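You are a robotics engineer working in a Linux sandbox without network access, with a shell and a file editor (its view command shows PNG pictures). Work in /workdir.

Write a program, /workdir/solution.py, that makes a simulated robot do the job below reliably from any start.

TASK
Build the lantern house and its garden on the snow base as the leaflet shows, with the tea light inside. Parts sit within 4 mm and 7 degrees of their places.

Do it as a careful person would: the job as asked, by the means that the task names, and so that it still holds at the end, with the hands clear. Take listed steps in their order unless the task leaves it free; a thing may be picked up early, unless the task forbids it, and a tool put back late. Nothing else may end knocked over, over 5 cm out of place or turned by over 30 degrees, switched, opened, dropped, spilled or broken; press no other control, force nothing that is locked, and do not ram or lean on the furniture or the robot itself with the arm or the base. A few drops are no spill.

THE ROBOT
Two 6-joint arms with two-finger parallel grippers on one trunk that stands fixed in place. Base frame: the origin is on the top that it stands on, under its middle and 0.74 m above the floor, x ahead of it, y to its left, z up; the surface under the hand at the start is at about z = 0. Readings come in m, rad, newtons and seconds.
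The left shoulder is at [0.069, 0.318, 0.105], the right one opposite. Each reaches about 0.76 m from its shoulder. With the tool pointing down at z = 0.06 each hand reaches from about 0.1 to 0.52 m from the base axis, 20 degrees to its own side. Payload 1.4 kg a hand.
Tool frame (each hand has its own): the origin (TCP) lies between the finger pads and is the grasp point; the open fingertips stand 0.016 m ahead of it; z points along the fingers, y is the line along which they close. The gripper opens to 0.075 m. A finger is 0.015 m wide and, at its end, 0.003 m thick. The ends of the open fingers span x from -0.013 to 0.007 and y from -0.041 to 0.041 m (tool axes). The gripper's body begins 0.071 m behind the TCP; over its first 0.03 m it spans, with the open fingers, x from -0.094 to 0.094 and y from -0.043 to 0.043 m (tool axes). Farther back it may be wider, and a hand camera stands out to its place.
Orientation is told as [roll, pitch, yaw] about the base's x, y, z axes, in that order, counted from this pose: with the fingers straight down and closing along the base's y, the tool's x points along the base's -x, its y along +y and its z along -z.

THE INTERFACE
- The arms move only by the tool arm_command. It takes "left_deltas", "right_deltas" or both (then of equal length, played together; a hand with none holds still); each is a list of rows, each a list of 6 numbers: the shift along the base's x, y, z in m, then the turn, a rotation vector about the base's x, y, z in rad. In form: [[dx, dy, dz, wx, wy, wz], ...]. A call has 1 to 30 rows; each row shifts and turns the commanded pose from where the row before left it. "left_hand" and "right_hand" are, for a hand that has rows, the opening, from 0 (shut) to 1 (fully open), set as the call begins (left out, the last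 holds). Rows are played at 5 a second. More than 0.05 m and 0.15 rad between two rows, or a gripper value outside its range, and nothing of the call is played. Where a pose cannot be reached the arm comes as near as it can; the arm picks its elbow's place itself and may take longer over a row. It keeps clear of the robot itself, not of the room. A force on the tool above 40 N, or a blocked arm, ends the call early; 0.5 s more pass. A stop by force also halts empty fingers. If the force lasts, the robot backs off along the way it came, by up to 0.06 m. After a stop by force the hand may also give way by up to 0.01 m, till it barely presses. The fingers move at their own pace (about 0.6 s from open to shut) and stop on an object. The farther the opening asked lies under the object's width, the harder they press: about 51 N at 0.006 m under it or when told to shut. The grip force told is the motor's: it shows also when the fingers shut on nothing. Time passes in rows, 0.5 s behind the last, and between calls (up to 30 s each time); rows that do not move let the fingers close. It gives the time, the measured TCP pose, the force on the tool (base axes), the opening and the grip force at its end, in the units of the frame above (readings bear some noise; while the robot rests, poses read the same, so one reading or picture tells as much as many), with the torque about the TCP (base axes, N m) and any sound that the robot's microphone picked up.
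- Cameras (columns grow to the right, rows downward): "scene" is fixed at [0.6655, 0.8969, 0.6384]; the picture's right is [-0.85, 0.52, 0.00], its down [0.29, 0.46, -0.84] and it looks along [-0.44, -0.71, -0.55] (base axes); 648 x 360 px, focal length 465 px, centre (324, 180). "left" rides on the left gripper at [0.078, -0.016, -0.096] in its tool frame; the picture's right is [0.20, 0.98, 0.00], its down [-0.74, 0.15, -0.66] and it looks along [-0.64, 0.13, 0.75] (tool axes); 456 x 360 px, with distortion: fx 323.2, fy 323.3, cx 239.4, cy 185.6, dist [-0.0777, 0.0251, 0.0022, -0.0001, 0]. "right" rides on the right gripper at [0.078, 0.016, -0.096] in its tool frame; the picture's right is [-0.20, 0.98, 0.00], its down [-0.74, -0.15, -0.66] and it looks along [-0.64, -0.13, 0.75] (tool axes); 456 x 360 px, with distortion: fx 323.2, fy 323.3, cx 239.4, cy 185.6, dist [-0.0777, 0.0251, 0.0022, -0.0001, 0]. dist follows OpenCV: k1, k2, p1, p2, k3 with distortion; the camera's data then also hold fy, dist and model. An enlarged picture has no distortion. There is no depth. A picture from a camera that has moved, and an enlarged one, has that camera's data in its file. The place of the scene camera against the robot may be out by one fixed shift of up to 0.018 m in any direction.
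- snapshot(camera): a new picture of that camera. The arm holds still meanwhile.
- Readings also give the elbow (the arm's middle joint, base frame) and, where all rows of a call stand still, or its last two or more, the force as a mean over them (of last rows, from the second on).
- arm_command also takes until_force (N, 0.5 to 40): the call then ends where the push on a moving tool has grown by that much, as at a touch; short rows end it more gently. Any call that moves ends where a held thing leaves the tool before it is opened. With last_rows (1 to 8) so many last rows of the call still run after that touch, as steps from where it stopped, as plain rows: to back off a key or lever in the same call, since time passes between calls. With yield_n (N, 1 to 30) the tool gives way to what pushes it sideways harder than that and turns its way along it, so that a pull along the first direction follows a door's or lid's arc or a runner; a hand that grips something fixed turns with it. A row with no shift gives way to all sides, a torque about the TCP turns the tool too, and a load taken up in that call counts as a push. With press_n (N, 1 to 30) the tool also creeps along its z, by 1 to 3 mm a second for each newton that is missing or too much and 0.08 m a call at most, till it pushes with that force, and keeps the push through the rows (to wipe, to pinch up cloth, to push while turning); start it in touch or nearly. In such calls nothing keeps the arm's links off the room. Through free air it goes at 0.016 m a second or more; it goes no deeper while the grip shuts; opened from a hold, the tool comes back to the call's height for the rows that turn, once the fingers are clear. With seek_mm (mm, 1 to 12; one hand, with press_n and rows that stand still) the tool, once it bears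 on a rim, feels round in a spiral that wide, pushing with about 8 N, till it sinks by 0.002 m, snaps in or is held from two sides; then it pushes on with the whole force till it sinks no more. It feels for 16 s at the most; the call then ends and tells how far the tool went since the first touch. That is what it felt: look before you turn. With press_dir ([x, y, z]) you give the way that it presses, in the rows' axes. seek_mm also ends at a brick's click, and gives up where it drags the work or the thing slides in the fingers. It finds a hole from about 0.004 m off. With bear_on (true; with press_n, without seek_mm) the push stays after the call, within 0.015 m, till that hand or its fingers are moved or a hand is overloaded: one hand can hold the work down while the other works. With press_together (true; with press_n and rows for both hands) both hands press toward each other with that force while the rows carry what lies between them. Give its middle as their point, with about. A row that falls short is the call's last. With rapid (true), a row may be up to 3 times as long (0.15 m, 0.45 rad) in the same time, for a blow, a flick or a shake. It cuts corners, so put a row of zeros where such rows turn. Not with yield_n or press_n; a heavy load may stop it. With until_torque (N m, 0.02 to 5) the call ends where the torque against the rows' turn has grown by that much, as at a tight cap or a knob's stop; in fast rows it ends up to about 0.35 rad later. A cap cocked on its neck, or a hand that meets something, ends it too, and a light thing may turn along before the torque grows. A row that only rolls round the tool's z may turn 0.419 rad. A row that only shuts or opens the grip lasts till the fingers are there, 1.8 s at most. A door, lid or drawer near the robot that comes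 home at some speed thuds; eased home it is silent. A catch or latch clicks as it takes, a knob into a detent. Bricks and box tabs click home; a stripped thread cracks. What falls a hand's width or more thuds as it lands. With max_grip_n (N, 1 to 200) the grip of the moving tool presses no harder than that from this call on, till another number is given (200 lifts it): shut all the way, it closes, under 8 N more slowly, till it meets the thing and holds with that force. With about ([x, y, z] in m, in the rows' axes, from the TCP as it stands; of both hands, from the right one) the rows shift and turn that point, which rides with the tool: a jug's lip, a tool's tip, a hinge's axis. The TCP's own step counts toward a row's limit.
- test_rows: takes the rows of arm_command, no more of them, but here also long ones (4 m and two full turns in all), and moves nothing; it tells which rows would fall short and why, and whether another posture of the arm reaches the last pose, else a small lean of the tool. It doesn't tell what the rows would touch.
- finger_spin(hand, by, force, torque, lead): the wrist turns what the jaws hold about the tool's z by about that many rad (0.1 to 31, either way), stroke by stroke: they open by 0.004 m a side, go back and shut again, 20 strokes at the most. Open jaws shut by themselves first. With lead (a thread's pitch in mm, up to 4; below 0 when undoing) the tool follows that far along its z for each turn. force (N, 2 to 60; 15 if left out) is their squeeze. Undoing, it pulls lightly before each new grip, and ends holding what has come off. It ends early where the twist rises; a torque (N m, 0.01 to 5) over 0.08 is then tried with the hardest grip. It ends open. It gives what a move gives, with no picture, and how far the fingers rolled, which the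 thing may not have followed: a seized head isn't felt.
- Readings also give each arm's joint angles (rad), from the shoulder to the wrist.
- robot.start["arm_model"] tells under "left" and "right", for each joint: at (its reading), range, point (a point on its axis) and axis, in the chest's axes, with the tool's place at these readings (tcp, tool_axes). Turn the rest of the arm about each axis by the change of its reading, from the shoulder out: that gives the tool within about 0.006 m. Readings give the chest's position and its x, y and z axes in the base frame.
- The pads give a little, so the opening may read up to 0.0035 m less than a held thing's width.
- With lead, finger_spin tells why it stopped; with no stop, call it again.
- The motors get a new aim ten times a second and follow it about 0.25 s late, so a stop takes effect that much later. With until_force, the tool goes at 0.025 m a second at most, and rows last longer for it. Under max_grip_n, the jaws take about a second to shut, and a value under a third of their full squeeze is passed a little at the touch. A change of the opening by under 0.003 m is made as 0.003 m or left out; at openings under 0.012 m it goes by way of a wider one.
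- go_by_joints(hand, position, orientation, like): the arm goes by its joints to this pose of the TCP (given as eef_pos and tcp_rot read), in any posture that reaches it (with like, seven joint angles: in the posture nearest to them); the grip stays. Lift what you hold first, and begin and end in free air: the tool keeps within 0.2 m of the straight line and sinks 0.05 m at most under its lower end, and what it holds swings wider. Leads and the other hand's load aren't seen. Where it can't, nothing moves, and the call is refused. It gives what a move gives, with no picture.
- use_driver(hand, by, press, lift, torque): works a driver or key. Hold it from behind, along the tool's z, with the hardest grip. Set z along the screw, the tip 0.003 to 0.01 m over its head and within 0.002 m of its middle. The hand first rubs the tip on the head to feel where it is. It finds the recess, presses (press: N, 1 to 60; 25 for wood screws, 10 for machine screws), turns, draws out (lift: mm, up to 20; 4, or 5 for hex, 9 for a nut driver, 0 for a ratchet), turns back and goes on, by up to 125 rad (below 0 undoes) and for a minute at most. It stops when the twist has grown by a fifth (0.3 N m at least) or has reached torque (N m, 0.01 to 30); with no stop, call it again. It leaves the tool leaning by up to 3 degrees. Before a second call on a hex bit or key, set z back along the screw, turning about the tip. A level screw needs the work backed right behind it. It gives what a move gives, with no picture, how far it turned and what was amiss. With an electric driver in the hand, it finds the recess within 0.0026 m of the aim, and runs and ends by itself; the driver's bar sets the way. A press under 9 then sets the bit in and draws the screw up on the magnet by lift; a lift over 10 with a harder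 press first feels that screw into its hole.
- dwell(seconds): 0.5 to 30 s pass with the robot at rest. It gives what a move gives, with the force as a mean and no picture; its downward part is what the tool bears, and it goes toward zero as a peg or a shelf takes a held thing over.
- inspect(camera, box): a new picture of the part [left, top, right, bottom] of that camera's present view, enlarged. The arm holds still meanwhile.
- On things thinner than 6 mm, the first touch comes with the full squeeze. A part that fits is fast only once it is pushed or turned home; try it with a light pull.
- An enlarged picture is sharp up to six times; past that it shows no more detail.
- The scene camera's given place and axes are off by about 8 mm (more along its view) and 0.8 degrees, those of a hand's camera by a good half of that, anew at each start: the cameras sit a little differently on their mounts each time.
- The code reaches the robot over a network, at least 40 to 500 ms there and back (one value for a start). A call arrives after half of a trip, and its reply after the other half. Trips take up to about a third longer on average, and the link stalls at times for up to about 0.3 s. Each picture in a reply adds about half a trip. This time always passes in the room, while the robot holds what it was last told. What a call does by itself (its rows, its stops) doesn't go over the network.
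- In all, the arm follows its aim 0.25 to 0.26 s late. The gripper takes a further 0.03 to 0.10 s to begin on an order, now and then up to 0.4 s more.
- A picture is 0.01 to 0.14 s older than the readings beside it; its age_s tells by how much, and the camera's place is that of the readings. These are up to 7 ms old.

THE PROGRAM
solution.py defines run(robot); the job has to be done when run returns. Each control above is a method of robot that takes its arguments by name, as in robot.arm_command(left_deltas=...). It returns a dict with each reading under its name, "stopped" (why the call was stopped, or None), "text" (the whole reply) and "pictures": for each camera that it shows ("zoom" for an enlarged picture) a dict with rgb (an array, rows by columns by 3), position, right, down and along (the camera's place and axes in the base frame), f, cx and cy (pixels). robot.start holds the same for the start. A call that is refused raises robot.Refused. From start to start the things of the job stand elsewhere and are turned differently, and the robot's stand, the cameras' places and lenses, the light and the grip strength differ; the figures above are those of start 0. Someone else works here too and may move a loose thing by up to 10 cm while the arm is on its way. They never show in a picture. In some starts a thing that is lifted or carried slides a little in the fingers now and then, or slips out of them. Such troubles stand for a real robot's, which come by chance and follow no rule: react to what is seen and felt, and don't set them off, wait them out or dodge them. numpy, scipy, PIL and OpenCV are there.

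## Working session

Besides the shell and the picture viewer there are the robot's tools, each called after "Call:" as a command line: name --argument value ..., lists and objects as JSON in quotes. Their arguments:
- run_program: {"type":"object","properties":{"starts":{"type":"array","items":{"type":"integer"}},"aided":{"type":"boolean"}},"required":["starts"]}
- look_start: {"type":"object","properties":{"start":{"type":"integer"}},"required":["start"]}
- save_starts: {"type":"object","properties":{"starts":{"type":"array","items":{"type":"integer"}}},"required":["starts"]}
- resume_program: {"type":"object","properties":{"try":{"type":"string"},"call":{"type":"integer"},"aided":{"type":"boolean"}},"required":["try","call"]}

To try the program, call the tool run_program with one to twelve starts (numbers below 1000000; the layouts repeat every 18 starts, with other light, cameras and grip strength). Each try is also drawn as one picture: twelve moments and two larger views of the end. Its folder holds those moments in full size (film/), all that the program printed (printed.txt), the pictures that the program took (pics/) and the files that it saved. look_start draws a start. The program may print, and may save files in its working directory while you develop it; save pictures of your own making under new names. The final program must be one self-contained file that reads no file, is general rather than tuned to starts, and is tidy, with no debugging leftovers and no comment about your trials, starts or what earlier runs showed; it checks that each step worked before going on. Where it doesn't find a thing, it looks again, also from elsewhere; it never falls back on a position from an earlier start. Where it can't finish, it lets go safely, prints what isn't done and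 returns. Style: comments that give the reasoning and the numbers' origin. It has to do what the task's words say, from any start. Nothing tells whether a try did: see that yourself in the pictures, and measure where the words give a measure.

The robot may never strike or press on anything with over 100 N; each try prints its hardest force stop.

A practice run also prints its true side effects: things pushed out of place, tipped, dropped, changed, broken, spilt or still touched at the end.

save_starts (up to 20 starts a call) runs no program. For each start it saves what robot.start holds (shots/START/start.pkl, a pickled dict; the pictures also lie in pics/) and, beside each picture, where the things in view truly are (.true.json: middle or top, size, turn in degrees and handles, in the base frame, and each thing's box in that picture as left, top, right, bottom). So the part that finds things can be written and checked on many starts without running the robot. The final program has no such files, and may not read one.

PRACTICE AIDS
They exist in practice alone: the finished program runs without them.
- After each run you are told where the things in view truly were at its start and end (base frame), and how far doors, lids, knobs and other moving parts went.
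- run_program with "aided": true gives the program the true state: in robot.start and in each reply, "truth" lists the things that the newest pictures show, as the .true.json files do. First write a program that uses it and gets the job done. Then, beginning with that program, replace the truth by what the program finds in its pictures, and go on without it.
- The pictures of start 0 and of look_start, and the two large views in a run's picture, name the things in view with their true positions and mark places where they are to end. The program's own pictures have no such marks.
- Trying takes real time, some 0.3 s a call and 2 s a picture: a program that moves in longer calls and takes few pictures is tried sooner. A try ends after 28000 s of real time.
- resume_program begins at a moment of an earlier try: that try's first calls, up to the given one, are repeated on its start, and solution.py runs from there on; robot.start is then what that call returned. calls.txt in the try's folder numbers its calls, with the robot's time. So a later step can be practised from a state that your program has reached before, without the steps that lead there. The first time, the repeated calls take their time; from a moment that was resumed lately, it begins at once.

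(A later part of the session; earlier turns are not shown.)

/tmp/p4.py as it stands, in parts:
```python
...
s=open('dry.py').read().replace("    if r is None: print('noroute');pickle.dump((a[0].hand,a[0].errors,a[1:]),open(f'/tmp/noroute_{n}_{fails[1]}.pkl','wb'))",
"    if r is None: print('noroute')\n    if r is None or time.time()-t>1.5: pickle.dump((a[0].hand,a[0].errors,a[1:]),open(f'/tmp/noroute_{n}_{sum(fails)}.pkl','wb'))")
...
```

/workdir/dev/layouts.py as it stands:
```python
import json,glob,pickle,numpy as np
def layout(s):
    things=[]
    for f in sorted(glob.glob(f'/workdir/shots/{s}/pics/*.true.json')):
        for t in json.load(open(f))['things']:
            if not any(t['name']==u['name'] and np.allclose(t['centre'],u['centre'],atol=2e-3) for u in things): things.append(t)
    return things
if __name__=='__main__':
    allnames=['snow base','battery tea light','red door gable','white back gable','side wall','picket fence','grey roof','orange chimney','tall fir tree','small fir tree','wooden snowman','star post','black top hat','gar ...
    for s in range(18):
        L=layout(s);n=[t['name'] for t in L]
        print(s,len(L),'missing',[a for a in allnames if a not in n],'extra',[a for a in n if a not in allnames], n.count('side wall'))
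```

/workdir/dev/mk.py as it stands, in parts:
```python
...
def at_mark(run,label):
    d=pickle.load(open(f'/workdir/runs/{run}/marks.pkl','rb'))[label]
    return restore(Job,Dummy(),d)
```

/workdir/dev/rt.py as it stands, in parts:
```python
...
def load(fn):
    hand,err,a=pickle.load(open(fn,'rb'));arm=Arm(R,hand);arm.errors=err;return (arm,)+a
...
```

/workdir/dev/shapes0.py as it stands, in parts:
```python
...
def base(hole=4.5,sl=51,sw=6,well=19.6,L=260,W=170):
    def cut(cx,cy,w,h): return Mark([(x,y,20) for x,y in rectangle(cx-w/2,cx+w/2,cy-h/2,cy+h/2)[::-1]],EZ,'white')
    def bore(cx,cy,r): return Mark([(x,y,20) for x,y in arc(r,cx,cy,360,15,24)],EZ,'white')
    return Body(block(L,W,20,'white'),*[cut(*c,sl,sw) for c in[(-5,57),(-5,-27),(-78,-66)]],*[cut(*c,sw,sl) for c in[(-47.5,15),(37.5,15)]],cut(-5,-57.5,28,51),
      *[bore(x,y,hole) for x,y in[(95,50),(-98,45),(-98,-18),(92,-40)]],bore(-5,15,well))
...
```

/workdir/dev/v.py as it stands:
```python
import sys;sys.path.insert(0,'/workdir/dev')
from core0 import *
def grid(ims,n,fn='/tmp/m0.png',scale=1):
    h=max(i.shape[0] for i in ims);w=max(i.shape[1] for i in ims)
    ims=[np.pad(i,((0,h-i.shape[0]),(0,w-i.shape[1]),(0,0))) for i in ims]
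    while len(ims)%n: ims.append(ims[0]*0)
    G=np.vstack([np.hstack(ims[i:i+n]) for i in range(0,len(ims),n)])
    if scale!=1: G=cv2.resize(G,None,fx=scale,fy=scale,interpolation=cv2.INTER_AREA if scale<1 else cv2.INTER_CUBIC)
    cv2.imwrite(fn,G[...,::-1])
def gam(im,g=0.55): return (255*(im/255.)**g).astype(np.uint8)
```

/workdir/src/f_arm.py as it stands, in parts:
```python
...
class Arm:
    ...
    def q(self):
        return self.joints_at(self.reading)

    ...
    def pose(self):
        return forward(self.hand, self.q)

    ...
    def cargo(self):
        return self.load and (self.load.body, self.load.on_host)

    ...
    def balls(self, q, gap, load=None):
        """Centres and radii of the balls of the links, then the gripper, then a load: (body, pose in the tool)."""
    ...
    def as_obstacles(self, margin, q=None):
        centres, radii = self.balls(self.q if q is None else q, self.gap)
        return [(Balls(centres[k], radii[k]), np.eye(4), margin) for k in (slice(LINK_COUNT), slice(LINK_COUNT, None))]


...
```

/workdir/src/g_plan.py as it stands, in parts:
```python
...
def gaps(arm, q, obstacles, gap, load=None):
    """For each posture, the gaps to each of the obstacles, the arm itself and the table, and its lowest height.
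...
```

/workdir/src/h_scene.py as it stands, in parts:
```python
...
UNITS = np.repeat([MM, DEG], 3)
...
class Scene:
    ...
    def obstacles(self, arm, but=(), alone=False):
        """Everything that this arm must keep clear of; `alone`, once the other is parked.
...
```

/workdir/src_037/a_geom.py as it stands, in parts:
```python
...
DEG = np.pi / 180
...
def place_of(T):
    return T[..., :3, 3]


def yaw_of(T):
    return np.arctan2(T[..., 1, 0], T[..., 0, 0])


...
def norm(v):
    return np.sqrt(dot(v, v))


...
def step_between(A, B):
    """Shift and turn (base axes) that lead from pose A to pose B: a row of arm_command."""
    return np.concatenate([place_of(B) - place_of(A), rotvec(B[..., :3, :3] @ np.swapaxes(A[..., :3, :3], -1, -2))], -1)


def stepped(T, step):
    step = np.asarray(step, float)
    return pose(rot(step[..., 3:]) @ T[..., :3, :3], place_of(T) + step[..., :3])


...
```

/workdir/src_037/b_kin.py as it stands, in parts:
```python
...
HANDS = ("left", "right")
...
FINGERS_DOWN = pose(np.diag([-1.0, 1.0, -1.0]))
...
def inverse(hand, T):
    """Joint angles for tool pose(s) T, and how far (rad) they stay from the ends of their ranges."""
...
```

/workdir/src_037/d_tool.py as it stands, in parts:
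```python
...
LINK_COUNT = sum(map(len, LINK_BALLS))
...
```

View /workdir/runs/038_start54/film.png

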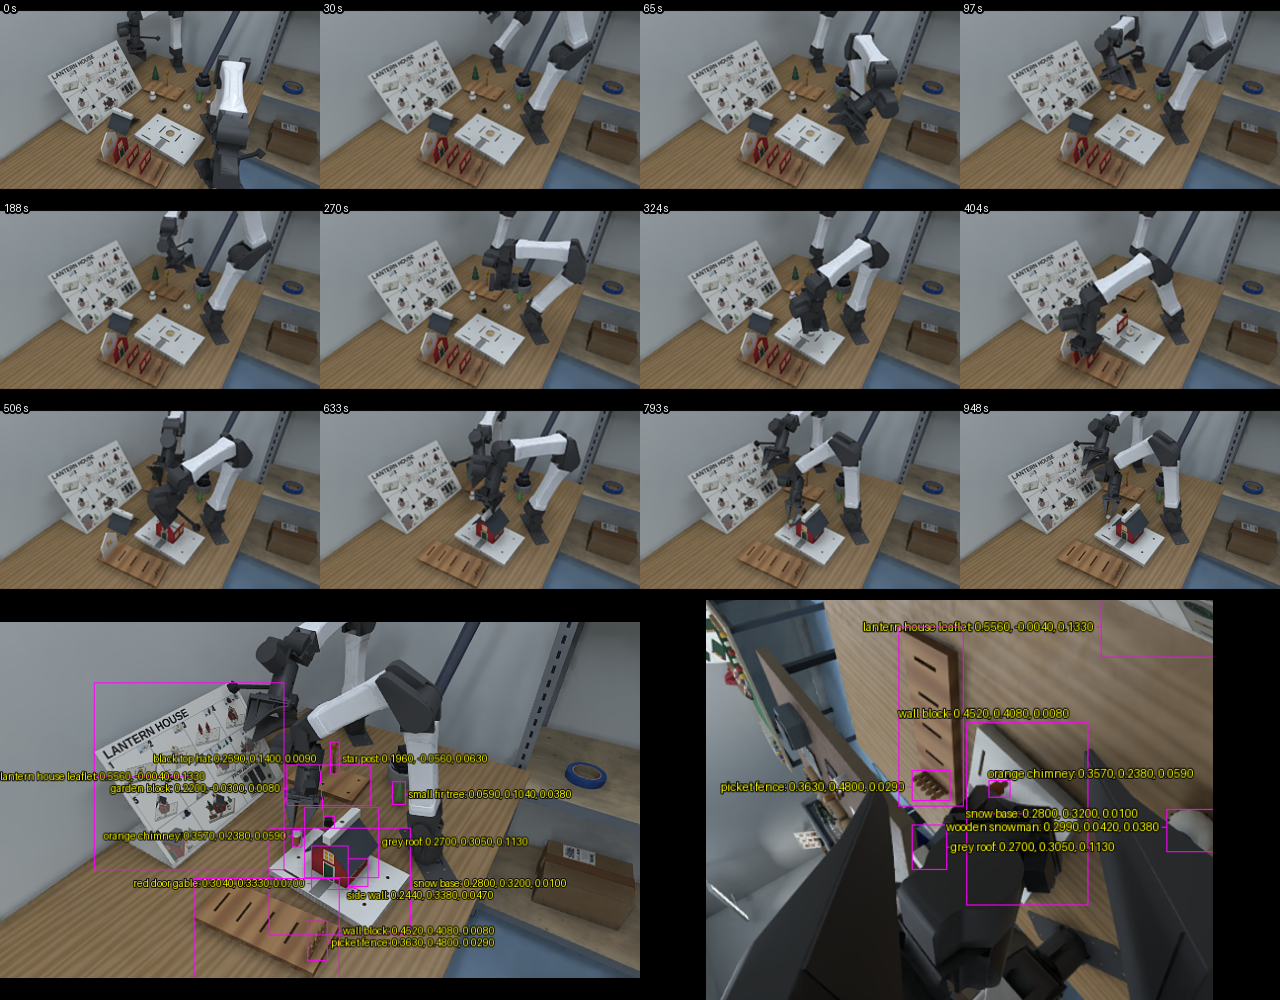

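```bash
cd /workdir/dev; cat > x25.py <<'E'
from lib import *
d=sys.argv[1];a,b=int(sys.argv[2]),int(sys.argv[3]);H=sys.argv[4]
shots,log,P,E=pickle.load(open(f'/workdir/runs/{d}/out.pkl','rb'))
rd=lambda r:pose(Rotation.from_euler("xyz", r[H + "_tcp_rot"]).as_matrix(), r[H + "_eef_pos"]) @ FINGERS_DOWN
C=None
for i,(k,kw,r) in enumerate(log,1):
    if k!='arm_command' or H+'_deltas' not in kw: continue
    D=np.array(kw[H+'_deltas'])
    if C is not None:
        for row in D: C=stepped(C,row)
    if r['stopped'] or 'out of reach' in r['text']: C=rd(r)
    if a<=i<=b and C is not None: print(i,len(D),(step_between(C,rd(r))/UNITS).round(1),(inverse(H,rd(r))[0]-inverse(H,C)[0]).round(3),r[H+'_wrist_force'],r[H+'_moment'])
E
OMP_NUM_THREADS=1 python x25.py 038_start54 236 300 left; OMP_NUM_THREADS=1 python - <<'E'
from lib import *
shots,log,P,E=pickle.load(open(f'/workdir/runs/038_start54/out.pkl','rb'))
for i in (239,248,266,274,275): print(i,[l for l in log[i-1][2]['text'].splitlines() if not l.startswith(('right','chest','left_'))])
E
```

```text
239 8 [0. 0. 0. 0. 0. 0.] [0. 0. 0. 0. 0. 0.] [-2.6, -0.4, 1.0] [0.03, -0.05, 0.01]
240 2 [0.5 0.  0.1 0.  0.  0. ] [-0.004 -0.001 -0.    -0.    -0.001 -0.004] [-0.4, -0.3, 0.3] [0.0, -0.01, 0.02]
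241 3 [0.5 0.  0.  0.  0.  0. ] [-0.004 -0.001  0.    -0.    -0.001 -0.004] [0.0, -0.5, -0.6] [0.01, -0.01, 0.03]
242 8 [-1.4 -0.8 -2.5  0.   0.4  0. ] [-0.001  0.     0.01  -0.012 -0.007  0.001] [-1.3, 0.5, -0.7] [0.01, -0.01, 0.04]
243 9 [ 1.2 -0.8 -3.1 -0.3 -0.3 -0.3] [-0.003 -0.006  0.015 -0.014  0.005 -0.01 ] [0.4, 0.6, -1.3] [-0.02, 0.01, -0.01]
245 1 [ 1.2 -0.8 -3.  -0.3 -0.3 -0.3] [-0.003 -0.006  0.015 -0.014  0.005 -0.01 ] [-0.7, 0.6, -1.3] [-0.05, -0.02, -0.03]
246 9 [-1.2  0.9 -2.1 -0.1  0.3  0.1] [ 0.003 -0.007  0.011 -0.006 -0.005  0.006] [0.2, -0.3, 0.4] [0.0, 0.01, 0.0]
248 8 [0. 0. 0. 0. 0. 0.] [0. 0. 0. 0. 0. 0.] [-1.7, -0.5, 1.8] [0.03, -0.02, 0.02]
249 2 [ 0.6  0.1 -0.1 -0.  -0.2  0. ] [-0.001 -0.001  0.001 -0.     0.003 -0.001] [-1.3, 0.0, 0.3] [-0.01, 0.0, 0.04]
250 3 [ 0.6  0.1 -0.1 -0.  -0.2  0. ] [ 0.    -0.001  0.001  0.     0.004  0.   ] [-1.2, -0.3, 0.0] [0.01, -0.04, 0.01]
251 8 [-1.1  0.3 -0.9  0.4 -0.1 -0.4] [ 0.009  0.006  0.001  0.    -0.     0.003] [0.0, -0.1, -1.1] [0.0, -0.03, -0.03]
252 12 [-0.1  1.5 -0.8  0.6 -0.1 -0.3] [ 0.002  0.004 -0.     0.007 -0.    -0.003] [0.7, 1.0, 0.2] [-0.02, 0.01, 0.0]
254 1 [-0.1  1.6 -0.7  0.6 -0.1 -0.3] [ 0.002  0.004 -0.001  0.007 -0.    -0.003] [0.4, -0.2, 0.3] [0.01, 0.01, -0.02]
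255 30 [ 0.6 -2.   2.3 -0.5 -0.3  0.1] [-0.004 -0.    -0.008  0.006  0.01   0.001] [0.0, 0.3, 1.4] [-0.04, -0.01, 0.03]
256 3 [ 1.4 -0.9  3.  -0.4 -0.2 -0.2] [-0.002 -0.009 -0.003  0.008  0.008 -0.003] [0.3, 0.2, 0.2] [0.02, 0.02, 0.04]
258 8 [-2.6 -0.8  5.3 -0.1 -0.1 -0.1] [ 0.008 -0.004 -0.02   0.026 -0.001  0.008] [-0.4, -0.5, 1.1] [-0.02, -0.02, 0.0]
259 8 [-3.6 -1.8  3.9  0.2 -0.  -0.2] [ 0.008  0.005 -0.023  0.022 -0.004  0.003] [0.6, 0.5, 0.9] [-0.03, 0.01, 0.03]
260 8 [-4.1 -2.5  5.8 -0.5 -0.2 -0.8] [ 0.017 -0.004 -0.023  0.025  0.005  0.008] [-0.7, -1.2, -0.6] [0.0, 0.01, 0.0]
261 8 [-4.8 -3.1  7.2 -2.3  1.2 -2.1] [ 0.031 -0.05  -0.006  0.011  0.012 -0.   ] [0.5, -0.2, 0.4] [0.02, -0.03, -0.01]
262 9 [-4.5 -4.8  7.2 -1.9  0.8 -2.1] [ 0.024 -0.037 -0.014  0.014  0.014 -0.005] [0.7, 0.4, 0.2] [0.03, 0.01, 0.01]
263 6 [-4.7 -4.7  7.1 -1.9  0.9 -2.1] [ 0.025 -0.038 -0.013  0.014  0.013 -0.005] [0.6, -0.2, 0.6] [-0.01, -0.03, -0.01]
264 6 [-5.  -3.6  4.4 -1.4  1.  -1.8] [ 0.024 -0.024 -0.014  0.006  0.006 -0.006] [0.1, 0.0, -0.8] [0.02, 0.01, 0.02]
265 30 [-5.9 -4.2  9.2  2.6 -2.  -0.4] [ 0.088  0.013 -0.058  0.043  0.073  0.067] [-0.7, 0.3, 0.2] [0.04, -0.02, -0.02]
266 23 [-4.7 -4.3  9.3 -0.5  1.9 -2. ] [ 0.004  0.036 -0.069  0.089  0.007 -0.041] [-0.6, 0.7, 0.0] [0.0, 0.02, 0.02]
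270 4 [-5.2 -3.9  6.6 -0.6  2.7 -2.2] [ 0.005  0.043 -0.065  0.091  0.015 -0.045] [0.5, -0.3, 0.5] [0.03, -0.01, -0.01]
274 30 [-6.2 -4.1  7.   0.3 -2.4 -1. ] [ 0.043 -0.046  0.018 -0.001  0.032  0.015] [-0.7, 0.8, 0.0] [-0.02, 0.03, 0.01]
275 16 [-5.4 -4.9  9.  -1.9 -1.  -2.1] [ 0.019 -0.067  0.023 -0.001 -0.018 -0.021] [0.4, -0.3, -0.4] [0.0, -0.01, -0.03]
279 4 [-5.  -5.9  8.1 -2.3 -0.6 -2. ] [ 0.017 -0.063  0.018  0.002 -0.027 -0.021] [-0.7, 0.1, 0.6] [0.0, 0.01, 0.01]
282 8 [-6.6 -5.3  7.  -2.1 -1.2 -2.3] [ 0.024 -0.071  0.041 -0.02  -0.017 -0.022] [-1.7, -0.8, -0.2] [0.02, 0.0, -0.03]
285 4 [-4.2 -5.1  7.9 -1.7 -1.4 -1.9] [ 0.021 -0.06   0.029 -0.014 -0.01  -0.016] [-0.5, -1.0, 1.0] [-0.01, 0.04, 0.02]
286 8 [-5.6 -4.9  7.1 -1.9 -1.2 -1.9] [ 0.021 -0.064  0.034 -0.015 -0.014 -0.017] [0.0, -1.3, -0.5] [0.0, -0.01, 0.0]
289 16 [-5.2 -4.3  6.8 -1.8 -0.9 -2. ] [ 0.019 -0.064  0.035 -0.015 -0.015 -0.023] [1.0, -1.2, 0.3] [0.0, 0.03, -0.01]
290 3 [-6.4 -5.1  4.2 -1.8 -0.9 -2. ] [ 0.023 -0.06   0.042 -0.023 -0.015 -0.018] [-0.2, 1.4, -0.8] [-0.04, -0.03, -0.03]
291 8 [-6.1 -3.7  5.8 -2.  -0.8 -1.8] [ 0.017 -0.065  0.038 -0.017 -0.019 -0.021] [0.4, -0.1, -0.5] [-0.03, -0.02, -0.01]
294 16 [-5.3 -4.5  7.4 -2.  -1.  -1.7] [ 0.018 -0.064  0.031 -0.011 -0.018 -0.018] [-0.4, 0.5, -0.9] [-0.02, 0.02, -0.01]
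295 3 [-5.  -4.2  5.6 -2.  -0.9 -1.7] [ 0.016 -0.058  0.032 -0.016 -0.018 -0.019] [-0.3, 0.0, 0.4] [0.01, 0.0, -0.01]
296 8 [-4.8 -4.1  6.  -1.8 -0.8 -1.9] [ 0.017 -0.059  0.032 -0.016 -0.016 -0.023] [0.6, 0.1, -0.2] [0.0, 0.01, 0.03]
299 17 [-5.6 -4.4  6.7 -1.7 -1.1 -1.8] [ 0.021 -0.062  0.035 -0.015 -0.013 -0.015] [0.0, 0.5, 0.2] [0.0, 0.01, 0.0]
300 3 [-5.9 -3.   5.4 -1.6 -0.9 -2. ] [ 0.017 -0.062  0.042 -0.021 -0.012 -0.023] [0.3, -0.3, -0.4] [0.01, -0.01, 0.04]
239 ['time: 676.4', "left hand out of reach, approached as far as the arm can: row 3 (row 3: the arm would meet the robot's body; short by 0.003 m and 0.0 rad)", "left joints allow a turn about the tool's z of: [0.349, 0.0]"]
248 ['time: 690.9', "left hand out of reach, approached as far as the arm can: row 3 (row 3: the arm would meet the robot's body; short by 0.005 m and 0.0 rad)", "left joints allow a turn about the tool's z of: [0.349, 0.0]"]
266 ['time: 739.9', "left joints allow a turn about the tool's z of: [4.363, 0.0]"]
274 ['time: 765.7', "left joints allow a turn about the tool's z of: [1.396, -2.967]"]
275 ['time: 769.5', "left joints allow a turn about the tool's z of: [0.349, -3.84]"]
```

```bash
cd /workdir/dev; OMP_NUM_THREADS=1 python - <<'E'
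from lib import *
shots,log,P,E=pickle.load(open(f'/workdir/runs/038_start54/out.pkl','rb'))
for i in (255,256,258,259,260,261): print(i,[l for l in log[i-1][2]['text'].splitlines() if not l.startswith(('right','chest','left_'))])
print(log[260][2].keys())
import glob
# how far the readings lie from the tracked command, over all recent runs
rd=lambda r,H:pose(Rotation.from_euler("xyz", r[H + "_tcp_rot"]).as_matrix(), r[H + "_eef_pos"]) @ FINGERS_DOWN
for f in sorted(glob.glob('/workdir/runs/03[5-8]*/out.pkl')):
    try: log=pickle.load(open(f,'rb'))[1]
    except Exception as e: continue
    out=[]
    for H in HANDS:
        C=None;offs=[]
        for i,(k,kw,r) in enumerate(log,1):
            if k!='arm_command' or H+'_deltas' not in kw: continue
            D=np.array(kw[H+'_deltas'])
            if C is None: C=rd(r,H);continue
            for row in D: C=stepped(C,row)
            if r['stopped'] or 'out of reach' in r['text']: C=rd(r,H)
            if len(D)>1 and np.abs(D[-1]).max()<2e-4: offs.append(step_between(C,rd(r,H))/UNITS)
        if len(offs)>10:
            o=np.array(offs);m=np.median(o,0);d=norm(o[:,:3]-m[:3]);a=norm(o[:,3:]-m[3:])
            out.append(f"{H[0]} {len(o)} med {norm(m[:3]):.1f} p90 {np.percentile(d,90):.1f} max {d.max():.1f} | {np.percentile(a,90):.1f} {a.max():.1f} drift {norm(np.median(o[-8:,:3],0)-np.median(o[:8,:3],0)):.1f}")
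    print(f[14:25],' ; '.join(out))
E
```

```text
255 ['time: 710.3', "left joints allow a turn about the tool's z of: [1.396, -2.618]"]
256 ['time: 711.5', "left joints allow a turn about the tool's z of: [1.745, -2.618]"]
258 ['time: 714.0', "left joints allow a turn about the tool's z of: [0.524, -1.745]"]
259 ['time: 716.2', "left joints allow a turn about the tool's z of: [1.396, -1.745]"]
260 ['time: 718.4', "left joints allow a turn about the tool's z of: [0.524, -1.745]"]
261 ['time: 720.6', "left joints allow a turn about the tool's z of: [0.524, -1.745]"]
dict_keys(['stopped', 'text', 'time', 'left_eef_pos', 'left_tcp_rot', 'left_wrist_force', 'left_moment', 'left_finger_gap', 'left_finger_force', 'left_joint angles', 'left_elbow', 'right_eef_pos', 'right_tcp_rot', 'right_wrist_force', 'right_moment', 'right_finger_gap', 'right_finger_force', 'right_joint angles', 'right_elbow', "left joints allow a turn about the tool's z of", 'chest position', 'chest axes', 'truth'])
035_start36 l 137 med 0.6 p90 3.1 max 6.4 | 0.9 1.4 drift 1.2 ; r 22 med 1.0 p90 4.0 max 4.7 | 1.0 1.0 drift 2.3
035_start38 l 216 med 1.9 p90 4.4 max 8.0 | 0.8 1.9 drift 1.6 ; r 35 med 1.5 p90 4.3 max 6.9 | 0.7 1.0 drift 1.2
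035_start40 l 28 med 0.8 p90 4.2 max 5.2 | 0.7 1.0 drift 1.2 ; r 26 med 0.7 p90 3.4 max 4.3 | 0.7 0.8 drift 2.1
035_start41 l 144 med 0.6 p90 4.2 max 22.9 | 0.8 4.5 drift 0.6 ; r 97 med 1.4 p90 2.9 max 4.1 | 0.6 1.1 drift 1.5
035_start45 l 163 med 1.9 p90 4.1 max 13.4 | 0.9 3.8 drift 3.1 ; r 123 med 0.9 p90 3.4 max 18.8 | 0.9 4.2 drift 1.3
035_start47 l 246 med 1.9 p90 5.6 max 17.5 | 1.1 3.5 drift 1.0 ; r 20 med 3.5 p90 2.9 max 4.3 | 0.8 1.0 drift 2.9
035_start49 l 183 med 2.6 p90 4.5 max 14.9 | 1.0 2.6 drift 3.0 ; r 55 med 0.7 p90 4.1 max 6.8 | 0.7 1.1 drift 1.0
035_start51 l 160 med 1.5 p90 17.2 max 37.7 | 3.0 7.4 drift 1.8 ; r 50 med 1.0 p90 3.1 max 4.5 | 1.0 1.3 drift 0.4
036_start55 l 55 med 0.9 p90 3.4 max 6.7 | 0.7 1.2 drift 1.0 ; r 74 med 2.5 p90 3.0 max 4.5 | 0.8 1.4 drift 1.0
036_start57 l 62 med 0.7 p90 3.2 max 5.4 | 0.6 0.9 drift 1.1 ; r 59 med 0.9 p90 3.9 max 4.6 | 0.7 1.2 drift 1.9
036_start59 l 49 med 1.5 p90 2.7 max 5.4 | 0.6 1.0 drift 1.0 ; r 45 med 0.9 p90 4.1 max 6.4 | 0.8 1.2 drift 0.5
036_start65 l 79 med 2.8 p90 3.5 max 9.0 | 0.8 2.2 drift 0.8 ; r 25 med 1.9 p90 2.8 max 5.0 | 0.8 0.9 drift 1.0
036_start77 l 61 med 1.3 p90 3.7 max 6.0 | 0.7 1.1 drift 0.7 ; r 35 med 1.6 p90 3.1 max 5.5 | 0.8 0.9 drift 0.9
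036_start83 l 73 med 2.4 p90 3.4 max 4.7 | 0.7 1.2 drift 0.6 ; r 47 med 1.4 p90 3.1 max 5.6 | 0.6 0.9 drift 1.0
037_start54 l 184 med 1.6 p90 4.9 max 8.6 | 3.8 4.4 drift 2.2 ; r 39 med 0.9 p90 3.8 max 5.8 | 0.8 1.3 drift 2.8
037_start58 l 64 med 0.9 p90 3.3 max 5.8 | 0.7 1.0 drift 1.5 ; r 91 med 3.8 p90 20.0 max 39.8 | 4.2 7.9 drift 10.4
037_start60 l 132 med 1.2 p90 4.4 max 9.6 | 0.8 1.4 drift 0.6 ; r 88 med 0.6 p90 3.1 max 4.7 | 0.6 0.9 drift 1.4
037_start63 l 89 med 1.2 p90 3.5 max 6.1 | 0.8 1.2 drift 0.7 ; r 122 med 1.1 p90 3.4 max 5.9 | 0.7 1.1 drift 0.9
037_start65 l 275 med 1.7 p90 4.5 max 16.9 | 1.1 3.7 drift 0.7 ; r 35 med 1.9 p90 4.4 max 6.3 | 0.8 0.9 drift 3.2
037_start67 l 186 med 1.3 p90 4.8 max 8.4 | 0.8 1.2 drift 2.7 ; r 53 med 2.7 p90 3.8 max 6.2 | 0.7 0.9 drift 1.2
037_start70 l 140 med 1.9 p90 21.3 max 33.1 | 4.2 7.1 drift 4.6 ; r 29 med 0.9 p90 3.2 max 5.3 | 0.7 0.8 drift 0.7
038_start45 l 91 med 1.0 p90 4.0 max 6.0 | 0.7 1.2 drift 1.2 ; r 131 med 1.5 p90 3.5 max 5.5 | 0.7 1.1 drift 0.6
038_start54 l 150 med 1.5 p90 8.4 max 10.2 | 3.1 3.7 drift 9.3 ; r 23 med 1.1 p90 3.1 max 3.4 | 0.6 0.7 drift 1.8
038_start58 l 89 med 1.0 p90 4.2 max 6.3 | 0.7 1.0 drift 0.6 ; r 101 med 1.1 p90 3.9 max 5.3 | 0.7 1.0 drift 0.8
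038_start60 l 130 med 1.2 p90 3.0 max 6.1 | 0.8 1.4 drift 0.6 ; r 126 med 0.5 p90 4.7 max 7.3 | 0.7 1.1 drift 1.6
038_start65 l 201 med 1.4 p90 4.1 max 7.0 | 0.8 1.2 drift 1.2 ; r 39 med 3.2 p90 3.8 max 4.5 | 0.6 0.7 drift 1.6
038_start70 l 194 med 1.0 p90 5.0 max 9.5 | 0.9 2.2 drift 3.1 ; r 97 med 1.1 p90 4.1 max 8.8 | 0.8 1.3 drift 1.5
```

```bash
cd /workdir/dev; cat > x26.py <<'E'
from lib import *
rd=lambda r,H:pose(Rotation.from_euler("xyz", r[H + "_tcp_rot"]).as_matrix(), r[H + "_eef_pos"]) @ FINGERS_DOWN
for f,H in (('037_start54','left'),('037_start58','right'),('037_start70','left'),('035_start51','left'),('035_start47','left'),('038_start70','left')):
    log=pickle.load(open(f'/workdir/runs/{f}/out.pkl','rb'))[1]
    C=None;s=[]
    for i,(k,kw,r) in enumerate(log,1):
        if k!='arm_command' or H+'_deltas' not in kw: continue
        D=np.array(kw[H+'_deltas'])
        if C is None: C=rd(r,H);continue
        for row in D: C=stepped(C,row)
        if r['stopped'] or 'out of reach' in r['text']: C=rd(r,H);s.append(f'{i}:STOP')
        o=step_between(C,rd(r,H))/UNITS
        if len(D)>1 and np.abs(D[-1]).max()<2e-4 and (norm(o[:3])>7 or norm(o[3:])>1.6): s.append(f"{i}:{norm(o[:3]):.0f}/{norm(o[3:]):.1f}/F{norm(r[H+'_wrist_force']):.0f}")
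    print(f,' '.join(s[:28]),len(s))
E
OMP_NUM_THREADS=1 python x26.py
```

```text
037_start54 73:8/1.5/F7 74:7/1.2/F6 196:7/0.9/F3 241:STOP 250:STOP 261:3/2.0/F1 262:3/2.4/F1 263:5/3.7/F1 264:4/3.7/F1 266:7/3.7/F1 270:4/4.0/F1 274:4/3.7/F1 275:4/3.7/F1 276:5/3.8/F1 277:4/3.7/F1 280:7/4.0/F1 281:6/3.6/F2 282:10/3.8/F2 287:5/3.7/F1 288:5/3.7/F1 289:2/3.6/F1 294:5/4.1/F0 297:5/3.3/F1 300:5/3.8/F1 301:4/3.8/F1 302:4/3.8/F1 304:5/4.1/F1 309:4/3.6/F1 43
037_start58 222:7/0.6/F4 225:13/1.6/F7 229:10/0.9/F5 230:12/1.4/F7 231:13/1.8/F6 232:13/2.0/F6 235:21/3.5/F9 239:15/2.3/F6 240:17/2.8/F7 241:18/3.1/F6 242:18/3.3/F7 245:26/4.6/F8 249:19/3.5/F7 250:19/3.7/F7 253:27/5.1/F7 257:21/3.7/F6 258:22/4.2/F7 259:24/4.5/F6 260:24/4.5/F7 263:32/6.0/F8 267:26/5.1/F8 268:28/5.4/F8 269:29/5.7/F7 270:30/6.1/F8 273:44/8.4/F11 285:8/1.0/F1 289:8/1.6/F2 292:17/3.7/F2 44
037_start70 225:8/0.5/F2 228:15/2.1/F7 232:10/1.2/F2 233:12/1.7/F5 234:14/1.7/F5 235:15/2.2/F6 238:23/4.2/F7 242:16/2.4/F5 243:16/2.6/F5 244:16/2.7/F5 245:17/2.8/F5 248:25/4.4/F7 252:19/3.5/F5 253:22/3.7/F6 254:24/4.2/F8 255:25/4.4/F7 258:34/6.7/F7 262:26/5.1/F6 263:28/6.1/F5 264:29/6.5/F5 265:29/6.9/F5 268:35/7.1/F9 272:27/6.2/F6 273:26/5.7/F4 274:25/5.2/F6 275:23/5.1/F4 278:33/6.6/F6 300:12/2.6/F1 38
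035_start51 235:8/0.1/F4 238:14/1.9/F7 242:9/0.6/F2 243:10/0.9/F5 244:12/1.4/F3 245:12/1.7/F4 248:20/3.4/F7 252:13/2.1/F4 253:14/2.1/F4 254:14/2.5/F5 255:15/2.6/F6 258:24/4.5/F7 262:17/3.0/F4 263:18/3.3/F5 264:18/3.6/F5 265:19/3.7/F5 268:28/5.4/F6 272:20/4.1/F5 273:21/4.2/F5 274:22/4.4/F6 275:22/4.5/F5 278:30/6.2/F6 282:24/4.9/F7 283:26/5.1/F6 284:28/5.6/F6 285:30/5.9/F7 288:39/7.5/F8 297:8/1.1/F0 33
035_start47 106:7/0.7/F5 226:7/0.5/F4 229:12/2.0/F7 235:7/1.3/F4 236:7/1.3/F4 239:15/2.8/F8 243:9/1.7/F4 244:10/2.1/F6 245:11/2.2/F4 246:11/2.4/F5 249:17/3.5/F7 253:8/2.1/F3 254:7/2.1/F2 255:7/2.1/F1 256:7/2.2/F1 259:8/2.1/F5 263:6/2.0/F2 264:6/2.1/F1 265:6/1.9/F2 266:5/1.7/F1 272:4/1.6/F0 21
038_start70 331:9/1.3/F5 465:8/0.5/F3 519:7/1.2/F3 525:9/1.7/F1 533:10/2.1/F2 577:8/1.7/F1 582:10/2.1/F1 7
```

```bash
cd /workdir; python - <<'E'
import re,glob,numpy as np
for f in sorted(glob.glob('runs/038*/printed.txt')):
    cur=None;out={}
    for l in open(f):
        m=re.match(r'# mark over (.*?) \d',l)
        if m: cur=m[1]
        m=re.match(r'   dab \[(.*?)\] \[(.*?)\]',l)
        if m:
            a,b=(np.array(x.split(),float) for x in m.groups());out.setdefault(cur,[]).append(round(float(np.hypot(*(a-b)[:2])),1))
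    print(f[5:16],{k:(len(v),max(v)) for k,v in out.items()})
E
awk '/# mark star/{f=1} f' runs/038_start70/printed.txt | cut -c1-130 | grep -v "^   fused" | head -120
```

```text
038_start45 {'tea light': (1, 1.8), 'left wall': (2, 1.2), 'right wall': (2, 1.1), 'red gable': (2, 1.5), 'white gable': (1, 0.7), 'roof': (1, 1.1), 'chimney': (1, 0.6), 'tall tree': (1, 1.1), 'small tree': (1, 0.7), 'star': (1, 1.0), 'snowman': (1, 0.6), 'fence': (2, 1.6), 'hat': (1, 3.8)}
038_start54 {'tea light': (1, 1.4), 'left wall': (2, 1.2), 'right wall': (1, 0.7), 'red gable': (1, 0.3), 'white gable': (2, 1.4), 'roof': (1, 3.4), 'chimney': (19, 8.8)}
038_start58 {'tea light': (1, 1.0), 'left wall': (3, 1.7), 'right wall': (1, 0.3), 'red gable': (5, 1.1), 'white gable': (3, 1.8), 'roof': (1, 3.1), 'chimney': (1, 1.1), 'tall tree': (2, 1.7), 'small tree': (2, 2.3)}
038_start60 {'tea light': (1, 1.8), 'left wall': (2, 1.5), 'right wall': (3, 1.8), 'red gable': (1, 0.5), 'white gable': (1, 1.5), 'roof': (2, 3.0), 'chimney': (1, 0.8), 'tall tree': (1, 1.7), 'small tree': (2, 1.4), 'star': (22, 2.0)}
038_start65 {'tea light': (1, 0.9), 'left wall': (1, 0.5), 'right wall': (1, 0.5), 'red gable': (1, 0.4), 'white gable': (1, 0.6), 'roof': (1, 2.7), 'chimney': (2, 0.6), 'tall tree': (2, 2.6), 'small tree': (2, 0.6), 'star': (2, 2.7), 'snowman': (4, 2.3), 'fence': (3, 1.0), 'hat': (1, 3.2)}
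038_start70 {'tea light': (1, 1.1), 'left wall': (1, 0.4), 'right wall': (1, 1.0), 'red gable': (4, 1.8), 'white gable': (4, 1.7), 'roof': (1, 3.2), 'chimney': (1, 0.8), 'tall tree': (3, 2.8), 'small tree': (1, 0.8), 'star': (6, 9.6), 'snowman': (20, 4.9)}
# mark star 374 207
  plan right 4.0 0 -25 
   track r garden block  0.86 185 [0.4 0.5 1. ] [0.1 0.1 0.1]
   track r star  0.85 116 [ 1.  -0.1 -0.6] [-0.1 -0.1 -0.1]
  plan right 4.0 0 -25 
   track r garden block  0.91 252 [-0.9  1.7  0.2] [-0.3 -0.2 -0. ]
  grip [-0.9  0.1 -0.4 -0.2 -0.2  0.2] gap 8.7 9.0
  watch 5 0.83 0.77 0.33 [-0.33  0.9  -0.28] 0.25
   track r base  0.73 19 [-0.1  1.2  0.2] [ 0.   0.  -0.2]
   track l base  0.93 137 [1.7 0.1 2.6] [-0.2  0.2  0.3]
   track l star  0.72 107 [-0.2 -1.6  1.5] [0.7 0.5 0.1]
   track r star  0.78 77 [-0.1 -0.1  0.3] [ 0.1 -0.3  0. ]
   = foot [-1.1 -0.7 23. ] true-est [-0. -1.  1.] tilt 1 1.2
# mark over star 388 212
   track r base  0.62 8 [ 1.6 -0.4 -0.2] [-0. -0. -0.]
   track l base  0.94 159 [-0.  -0.4  0.3] [-0.1 -0.  -0. ]
   track l star  0.72 112 [-0.7  0.2 -0.2] [0.3 0.2 0.2]
   track r star WIDE 0.6 59 [3.8 0.4 6.6] [  4.6 -32.6   2.5]
   = foot [-1.8  1.9  7.8] true-est [-6. -5. -5.] tilt 0 9.4
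   dab [-3.2 -6.3  0.8] [ 5.9 -9.5  1.7] [1.2 2.5 2.6]
   track r base  0.14 9 [1.  0.5 0.2] [-0.  0.  0.]
   track l base  0.94 186 [-0.1 -0.2  0.3] [-0. -0. -0.]
   track l star WIDE 0.69 113 [-2.4 -2.9 -1.7] [-9.3  1.  -1. ]
   track r star WIDE 0.77 54 [4.6 0.6 2.2] [-0.8  9.9  0.3]
   = foot [10.9 -9.4 -2.9] true-est [-2. -7.  3.] tilt 9 8.1
   dab [-0.5 -2.7  3.3] [-1.3 -0.4 -1.3] [0.1 1.1 0.9]
     on [-1.7 -0.2 -1.8] [-1.8 -3.4 -1.3]
   track r base  0.5 9 [ 1.8 -9.  -2. ] [-0.  -0.   0.3]
   track l base  0.91 152 [-0.1 -0.3  0.3] [-0.  0. -0.]
   track l star  0.7 112 [-3.7 -0.1  0.1] [-0.5  0.8 -0. ]
   track r star  0.67 33 [1.1 0.2 0.7] [-0.7  1.4  0. ]
   = foot [ 1.9 -6.6  4.3] true-est [-1. -6.  2.] tilt 1 1.4
   dab [-0.2 -1.4  2. ] [ 0.5 -1.5 -1.6] [-0.1 -0.6 -0.5]
     on [-0.3 -0.8 -2. ] [0.5 0.7 0.5]
   track r base  0.17 3 [ 1.5 -0.3 -0.1] [-0. -0. -0.]
   track l base  0.93 176 [-0.1 -0.1  0.2] [-0.  0. -0.]
   track l star  0.73 116 [-1.9 -0.3  0.6] [-0.2  0.  -0.1]
   track r star WIDE 0.78 40 [-0.4  0.4 -0.3] [ 0.1  4.  -0.2]
   = foot [ 1.4 -1.6  5.1] true-est [-1. -6.  2.] tilt 1 0.7
   dab [-0.1 -0.5  0.9] [ 0.4 -0.3 -2. ] [-0.3 -1.1  0. ]
     on [-1.1  0.4 -2.3] [0.  0.1 1.5]
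   track r base  0.47 7 [-0.2 -6.2 -1.3] [-0.  -0.   0.3]
   track l base  0.94 173 [ 0.  -0.1  0.1] [-0.  0. -0.]
   track l star  0.7 111 [-1.7  0.4  1.3] [ 0.1  0.3 -0.1]
   track r star  0.67 44 [-1.1  0.1 -0.4] [ 0.4 -0.4 -0.1]
   = foot [-1.2 -1.5  9. ] true-est [-1. -4.  2.] tilt 1 0.3
   dab [ 0.   0.5 -0.4] [-1.2 -0.3 -1.5] [ 0.  -0.8  0.9]
   track r base  0.6 9 [-0.9 -6.6 -1.4] [-0.  -0.   0.3]
   track l base  0.94 171 [0.  0.  0.1] [ 0. -0.  0.]
   track l star  0.69 109 [-1.2  0.1  0.5] [-0.  -0.1 -0. ]
   track r star  0.56 25 [-0.1  0.2  0.4] [-0.6 -0.7  0. ]
   = foot [ 0.6 -0.6  4. ] true-est [-1. -5.  1.] tilt 1 0.3
   dab [ 0.3  1.5 -0.8] [ 0.5  2.9 -7.5] [0.3 0.8 0.5]
     on [ -0.    3.3 -11.2] [1.  0.5 0.9]
     on [ -0.    2.5 -11.2] [0.2 0.6 1.3]
   track r base  0.58 11 [-1.5 -5.8 -1.4] [-0.  -0.   0.3]
   track l base  0.91 175 [-0.  -0.   0.1] [ 0. -0. -0.]
   track l star  0.69 93 [ 0.  -0.6  0.2] [-0.1 -0.  -0.2]
   track r star  0.0 0 [0. 0. 0.] [0. 0. 0.]
   = foot [  0.4   2.4 -11. ] true-est [-1. -3.  1.] tilt 1 0.4
   home True [ 0.4  2.4 -1. ] [0.2 0.6 1.3]
   track r base  0.6 9 [ 0.7 -7.  -1.6] [-0.  -0.1  0.3]
   track l base  0.92 175 [-0.  -0.   0.1] [ 0. -0. -0.]
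   track l star  0.77 117 [ 0.4  0.  -0.7] [ 1.8 -1.4  0.1]
   track r star  0.27 25 [1.1 0.5 0.4] [-0.2  0.4 -0.1]
   = foot [ -0.1  -0.  -10.6] true-est [-1. -2.  1.] tilt 3 1.9
   sits True True [ 1.6 -0.9 -0.7  0.9  1.7 -0.1]
  TRUE [ 1. -3.  1.] foot 0.009 tilt 3 yaw -3 base [0.3, 0.04] -90.0
# mark snowman 442 225
   track l snowman  0.78 131 [ 2.  -2.6  0.9] [-0.2  0.3 -1.1]
   face 359 -60 3.7
  plan left 0.5 0 -5 
   track l snowman  0.8 132 [-2.1 -0.9 -0.6] [0.2 0.1 0.9]
  plan left 0.5 0 -5 
   track l snowman  0.8 132 [-0.1  1.  -0.5] [ 0.  -0.1 -0. ]
  grip [ 0.5 -0.6  0.3 -0.1  0.2 -0.2] gap 35.1 36.0
  watch 50 0.8 0.65 0.32 [ 0.13 -0.83 -0.55] 0.61
   track l base  0.21 10 [ 7.5  1.9 -0. ] [-0.   0.   0.3]
   track r base  0.17 12 [ 7.7 -0.4  3.8] [-0.2  0.2  0.5]
   track l snowman  0.61 73 [0.5 0.  0.2] [0. 0. 0.]
   = foot [-1.5  0.2 19.4] true-est [-16.  -8.   3.] tilt 1 0.2
# mark over snowman 459 232
   track l base  0.4 12 [ 6.5 -0.6  0.1] [-0.   0.   1.1]
   track r base WIDE 0.67 79 [ 11.2 -15.5   1.1] [-0.4 -0.1  1.8]
   track r snowman  0.17 17 [ 2.1 -4.7  2.3] [1.2 0.5 0. ]
   track l snowman  0.65 77 [ 0.3 -0.  -0.3] [0.  0.3 0. ]
   = foot [ 0.  -1.2  3.7] true-est [-15.  -7.   2.] tilt 0 0.4
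   dab [ 0.2  0.  -0. ] [ 0.4 -0.8 -2.7] [ 0.6 -0.7  1.2]
     on [ 0.4 -0.5 -3.1] [-0.9  0.7  2.8]
   track l base  0.07 3 [-0.6 -1.   0.1] [-0.   0.   0.1]
   track r base  0.89 102 [-0.4  0.7  0.3] [ 0.1 -0.1  0.1]
   track r snowman  0.16 19 [-0.3  3.   0.7] [-0.1  0.   0. ]
   track l snowman  0.65 77 [ 0.1 -0.  -0.2] [0.1 0.  0. ]
   = foot [ 0.6 -0.6  3.9] true-est [-16.  -8.   2.] tilt 1 0.2
   dab [ 2.4 -0.3 -2.5] [ 1.6 -0.1 -2.4] [-1.2  0.8  1.1]
   track l base  0.38 14 [7.3 2.3 0.1] [-0.   0.   0.9]
   track r base  0.8 102 [-0.1  0.1  0.1] [ 0.  -0.1  0. ]
   track r snowman  0.15 21 [2.9 6.  6.4] [-3.7  0.  -0.1]
   track l snowman  0.66 78 [ 0.1 -0.  -0.1] [-0.  0.  0.]
   = foot [ 2.7 -0.5  1.4] true-est [-16.  -8.   3.] tilt 1 0.2
   dab [-1.  -1.6 -2.3] [ 0.3 -0.4 -2.5] [ 0.1 -0.8  3. ]
   track l base  0.09 5 [-3.1  1.6 -0.5] [-0.  -0.   0.1]
   track r base  0.78 101 [-0.1  0.1  0.1] [ 0. -0.  0.]
   track r snowman  0.18 20 [-1.1 -2.7 -2.5] [ 0.9 -0.4  0. ]
   track l snowman  0.63 76 [ 0.1  0.  -0.1] [-0.1  0.1  0. ]
   = foot [-1.  -2.4  1.4] true-est [-15.  -8.   3.] tilt 1 0.0
   dab [-1.8  1.3 -2.2] [ 0.1  1.2 -2.5] [0.2 0.7 1.8]
   track l base  0.45 14 [ 6.4 -0.7  0.5] [-0.  -0.   1.1]
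   track r base  0.8 104 [0.  0.1 0. ] [ 0. -0.  0.]
   track r snowman  0.19 20 [-0.8 -5.9 -2.2] [ 1.7 -0.   0. ]
   track l snowman  0.64 76 [-0.2 -0.   0.2] [ 0.1 -0.1  0. ]
   = foot [-0.3  1.2  2.1] true-est [-15.  -7.   3.] tilt 1 0.4
   dab [ 1.7  2.1 -2.2] [-0.1  2.1 -2.5] [-0.6 -1.   1.6]
   track l base  0.44 15 [ 7.3 -0.9  0.3] [-0.  -0.   0.8]
   track r base  0.8 103 [-0.   0.   0.1] [ 0. -0.  0.]
   track r snowman  0.25 28 [1.6 4.2 4.2] [-0.5  0.7 -0. ]
   track l snowman  0.69 81 [-0.  0. -0.] [-0.1 -0.   0. ]
   = foot [2.7 2.8 2.2] true-est [-16.  -8.   3.] tilt 1 0.2
   dab [ 3.   1.3 -2.2] [ 2.4  0.6 -2.4] [-0.5  0.8  0.7]
   track l base  0.27 10 [7.5 1.  0.3] [-0.  -0.   0.6]
```

```bash
cd /workdir; awk '/# mark star/{f=1} f' runs/038_start60/printed.txt | cut -c1-130 | head -24; cat src/d_tool.py; cd dev; cat > x27.py <<'E'
from mk import *
sc=at_mark('038_start60','over star')
L,R=sc.arms
print(R.q.round(2),place_of(R.pose),L.q.round(2),place_of(sc.base.pose),yaw_of(sc.base.pose)/DEG)
obs=sc.obstacles(L)+R.as_obstacles(0.035)
print(gaps(L,L.q[None],obs,L.gap)[0].round(3))
c,r=L.balls(L.q,L.gap);c2,r2=R.balls(R.q,R.gap,R.cargo())
print((cdist(c,c2)-r[:,None]-r2).min(1)[:LINK_COUNT].round(3))
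E
OMP_NUM_THREADS=1 python x27.py
```

```text
# mark star 362 214
  plan right 4.9 0 -35 
   track r garden block  0.9 186 [ 2.5 -1.5  0.4] [-0.1 -0.1 -0.2]
   track r star  0.93 118 [-0.2  0.2 -0.4] [-0.1 -0.2 -0.4]
  plan right 4.8 0 -35 
   track r garden block  0.91 232 [-1.4  1.9 -1.8] [-0.   0.   0.1]
  grip [ 0.1  0.2 -0.1  0.1  0.1  0. ] gap 8.7 9.0
  nowatch left
   track r base  0.0 0 [0. 0. 0.] [0. 0. 0.]
   track r star  0.77 27 [-0.   0.1 -0. ] [0.1 0.1 0. ]
   = foot [-0.6  1.6 20.1] true-est [ 6. -5.  5.] tilt 0 0.3
# mark over star 375 217
   track r base  0.0 0 [0. 0. 0.] [0. 0. 0.]
   track r star  0.0 0 [ 0.  0. -0.] [-0.  0. -0.]
   = foot [-0.1  1.1  4.6] true-est [ 6. -6.  5.] tilt 0 0.3
   dab [ 0.4  0.2 -0.2] [ 1.3 -0.2 -2.2] [ 0.1  0.4 -0.2]
     on [ 0.3 -0.5 -5.1] [-0.2 -0.8 -0.2]
     on [-0.2  0.5 -5.5] [-0.6 -1.9  1.8]
   track r base  0.0 0 [0. 0. 0.] [0. 0. 0.]
   track r star  0.0 0 [ 0.  0. -0.] [ 0. -0.  0.]
   = foot [0.2 0.9 3. ] true-est [ 5. -7.  5.] tilt 0 0.1
   dab [-0.9 -2.  -2.1] [-0.5 -1.4 -5.1] [-0.7 -0.7 -0.4]
     on [-2.3 -0.6 -5.4] [-0.3 -1.6  0.6]
   track r base  0.0 0 [0. 0. 0.] [0. 0. 0.]


# ---------------------------------------------------------------- the gripper and the links
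# A finger (mm, tool frame), measured in side views of the gripper. One edge runs straight along x = 6; the columns
# give z, the x of the slanted edge and the thickness.

FINGER = np.array([(16, -5.3, 2.6), (0, -19.5, 5.4), (-9.6, -29, 7.2), (-30, -49, 14.8), (-40, -60, 20),
                   (-58, -93, 28), (-70, -93, 30)]) * MM
FINGER_EDGE = 6 * MM
FINGERTIP = np.array([-1.5, 0, 16]) * MM                 # the middle of the pads, drawn out to the tips' level


def finger_balls():
    """Balls (x, y, z, radius) that fill the finger at +y when it is shut."""
    balls = []
    for z in np.array([14.5, 9, 2, -6, -15, -25, -36, -48, -60]) * MM:
        radius = np.interp(-z, -FINGER[:, 0], FINGER[:, 2]) / 2
        far = np.interp(radius / 2 - z, -FINGER[:, 0], FINGER[:, 1])
        count = int(np.ceil((FINGER_EDGE - far - 2 * radius) / max(0.006, 1.3 * radius))) + 1
        balls += [(x, radius, z, radius) for x in np.linspace(far + radius, FINGER_EDGE - radius, count)]
    return np.array(balls)


FINGER_BALLS = finger_balls()
# The fingers' carriages reach across the gap between them, from 62 mm behind the TCP on.
PALM_BALLS = np.array([(x, y, -0.074, 0.012) for x in np.linspace(-0.083, -0.007, 6) for y in np.linspace(-0.033, 0.033, 5)]
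                      + [(0.004, y, -0.067, 0.007) for y in np.linspace(-0.024, 0.024, 9)]
                      + [(-0.044, 0, z, 0.032) for z in (-0.112, -0.14, -0.17)] + [(-0.083, 0, -0.1, 0.018)])
LINK_BALLS = (np.array([(0, 0, z, 0.045) for z in np.linspace(0.05, UPPER_ARM, 5)]),
              np.array([(x, 0, 0.06, 0.045) for x in np.linspace(0.03, FOREARM[0], 6)]),
              np.array([(0, 0, 0.035, 0.04), (0.045, 0, 0, 0.04), (0.045, 0, 0.035, 0.035)]))
LINK_COUNT = sum(map(len, LINK_BALLS))


def tool_balls(hand, gap):
    """Balls that fill the gripper with its fingers `gap` apart, and the camera on its stalk."""
    finger = FINGER_BALLS + [0, gap / 2, 0, 0]
    stalk = np.linspace([-0.01, 0, -0.12, 0.008], [0.065, -0.014 * SIDE[hand], -0.11, 0.008], 7)
    camera = [(0.084, -0.018 * SIDE[hand], -0.108, 0.019)]
    return np.vstack([finger, finger * [1, -1, 1, 1], PALM_BALLS, stalk, camera])


def finger_lines(gap):
    """The edges of both fingers that the hand's own camera sees against the table."""
    z, far, thickness = FINGER[:4].T
    outer = np.stack([0 * z + FINGER_EDGE, gap / 2 + thickness, z], 1)[::-1]
    inner = np.stack([far, 0 * z + gap / 2, z], 1)
    tip = [(FINGER_EDGE, gap / 2, z[0])]
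    marks = []
    for s in (1, -1):
        marks.append(Mark((np.vstack([outer, tip]) * [1, s, 1] / MM)[::s], EX, BLACK, closed=False))
        marks.append(Mark((np.vstack([tip, inner]) * [1, s, 1] / MM)[::s], -s * EY, BLACK, closed=False))
    return Body(*marks)


def gripper_lumps(gap):
    """Corners of convex lumps that together cover what the camera sees of its own gripper."""
    rings = [[(x, gap / 2 + y, z) for x in (FINGER_EDGE, far) for y in (0, thickness)] for z, far, thickness in FINGER]
    lumps = [np.array(a + b) * [1, s, 1] for a, b in zip(rings, rings[1:]) for s in (1, -1)]
    return lumps + [np.stack(combinations([-0.094, 0.006], [-0.046, 0.046], [-0.062, -0.08]), 1)]
[ 1.15  0.79  0.72  1.05  1.34 -0.35] [0.2607 0.2068 0.1408] [-0.   -0.25  0.75  0.36  1.57  0.  ] [0.277  0.1144 0.    ] -90.29530314560049
[[0.04  0.04  0.04  0.04  0.04  0.04  0.04  0.04  0.04  0.04  0.04  0.04  0.04  0.04  0.04  0.04  0.04  0.04  0.04  0.04  0.04  0.04  0.04  0.04  0.04  0.04  0.04
  0.04  0.04  0.04  0.217]]
[0.141 0.134 0.141 0.162 0.193 0.241 0.233 0.231 0.235 0.244 0.258 0.269 0.315 0.311]
```

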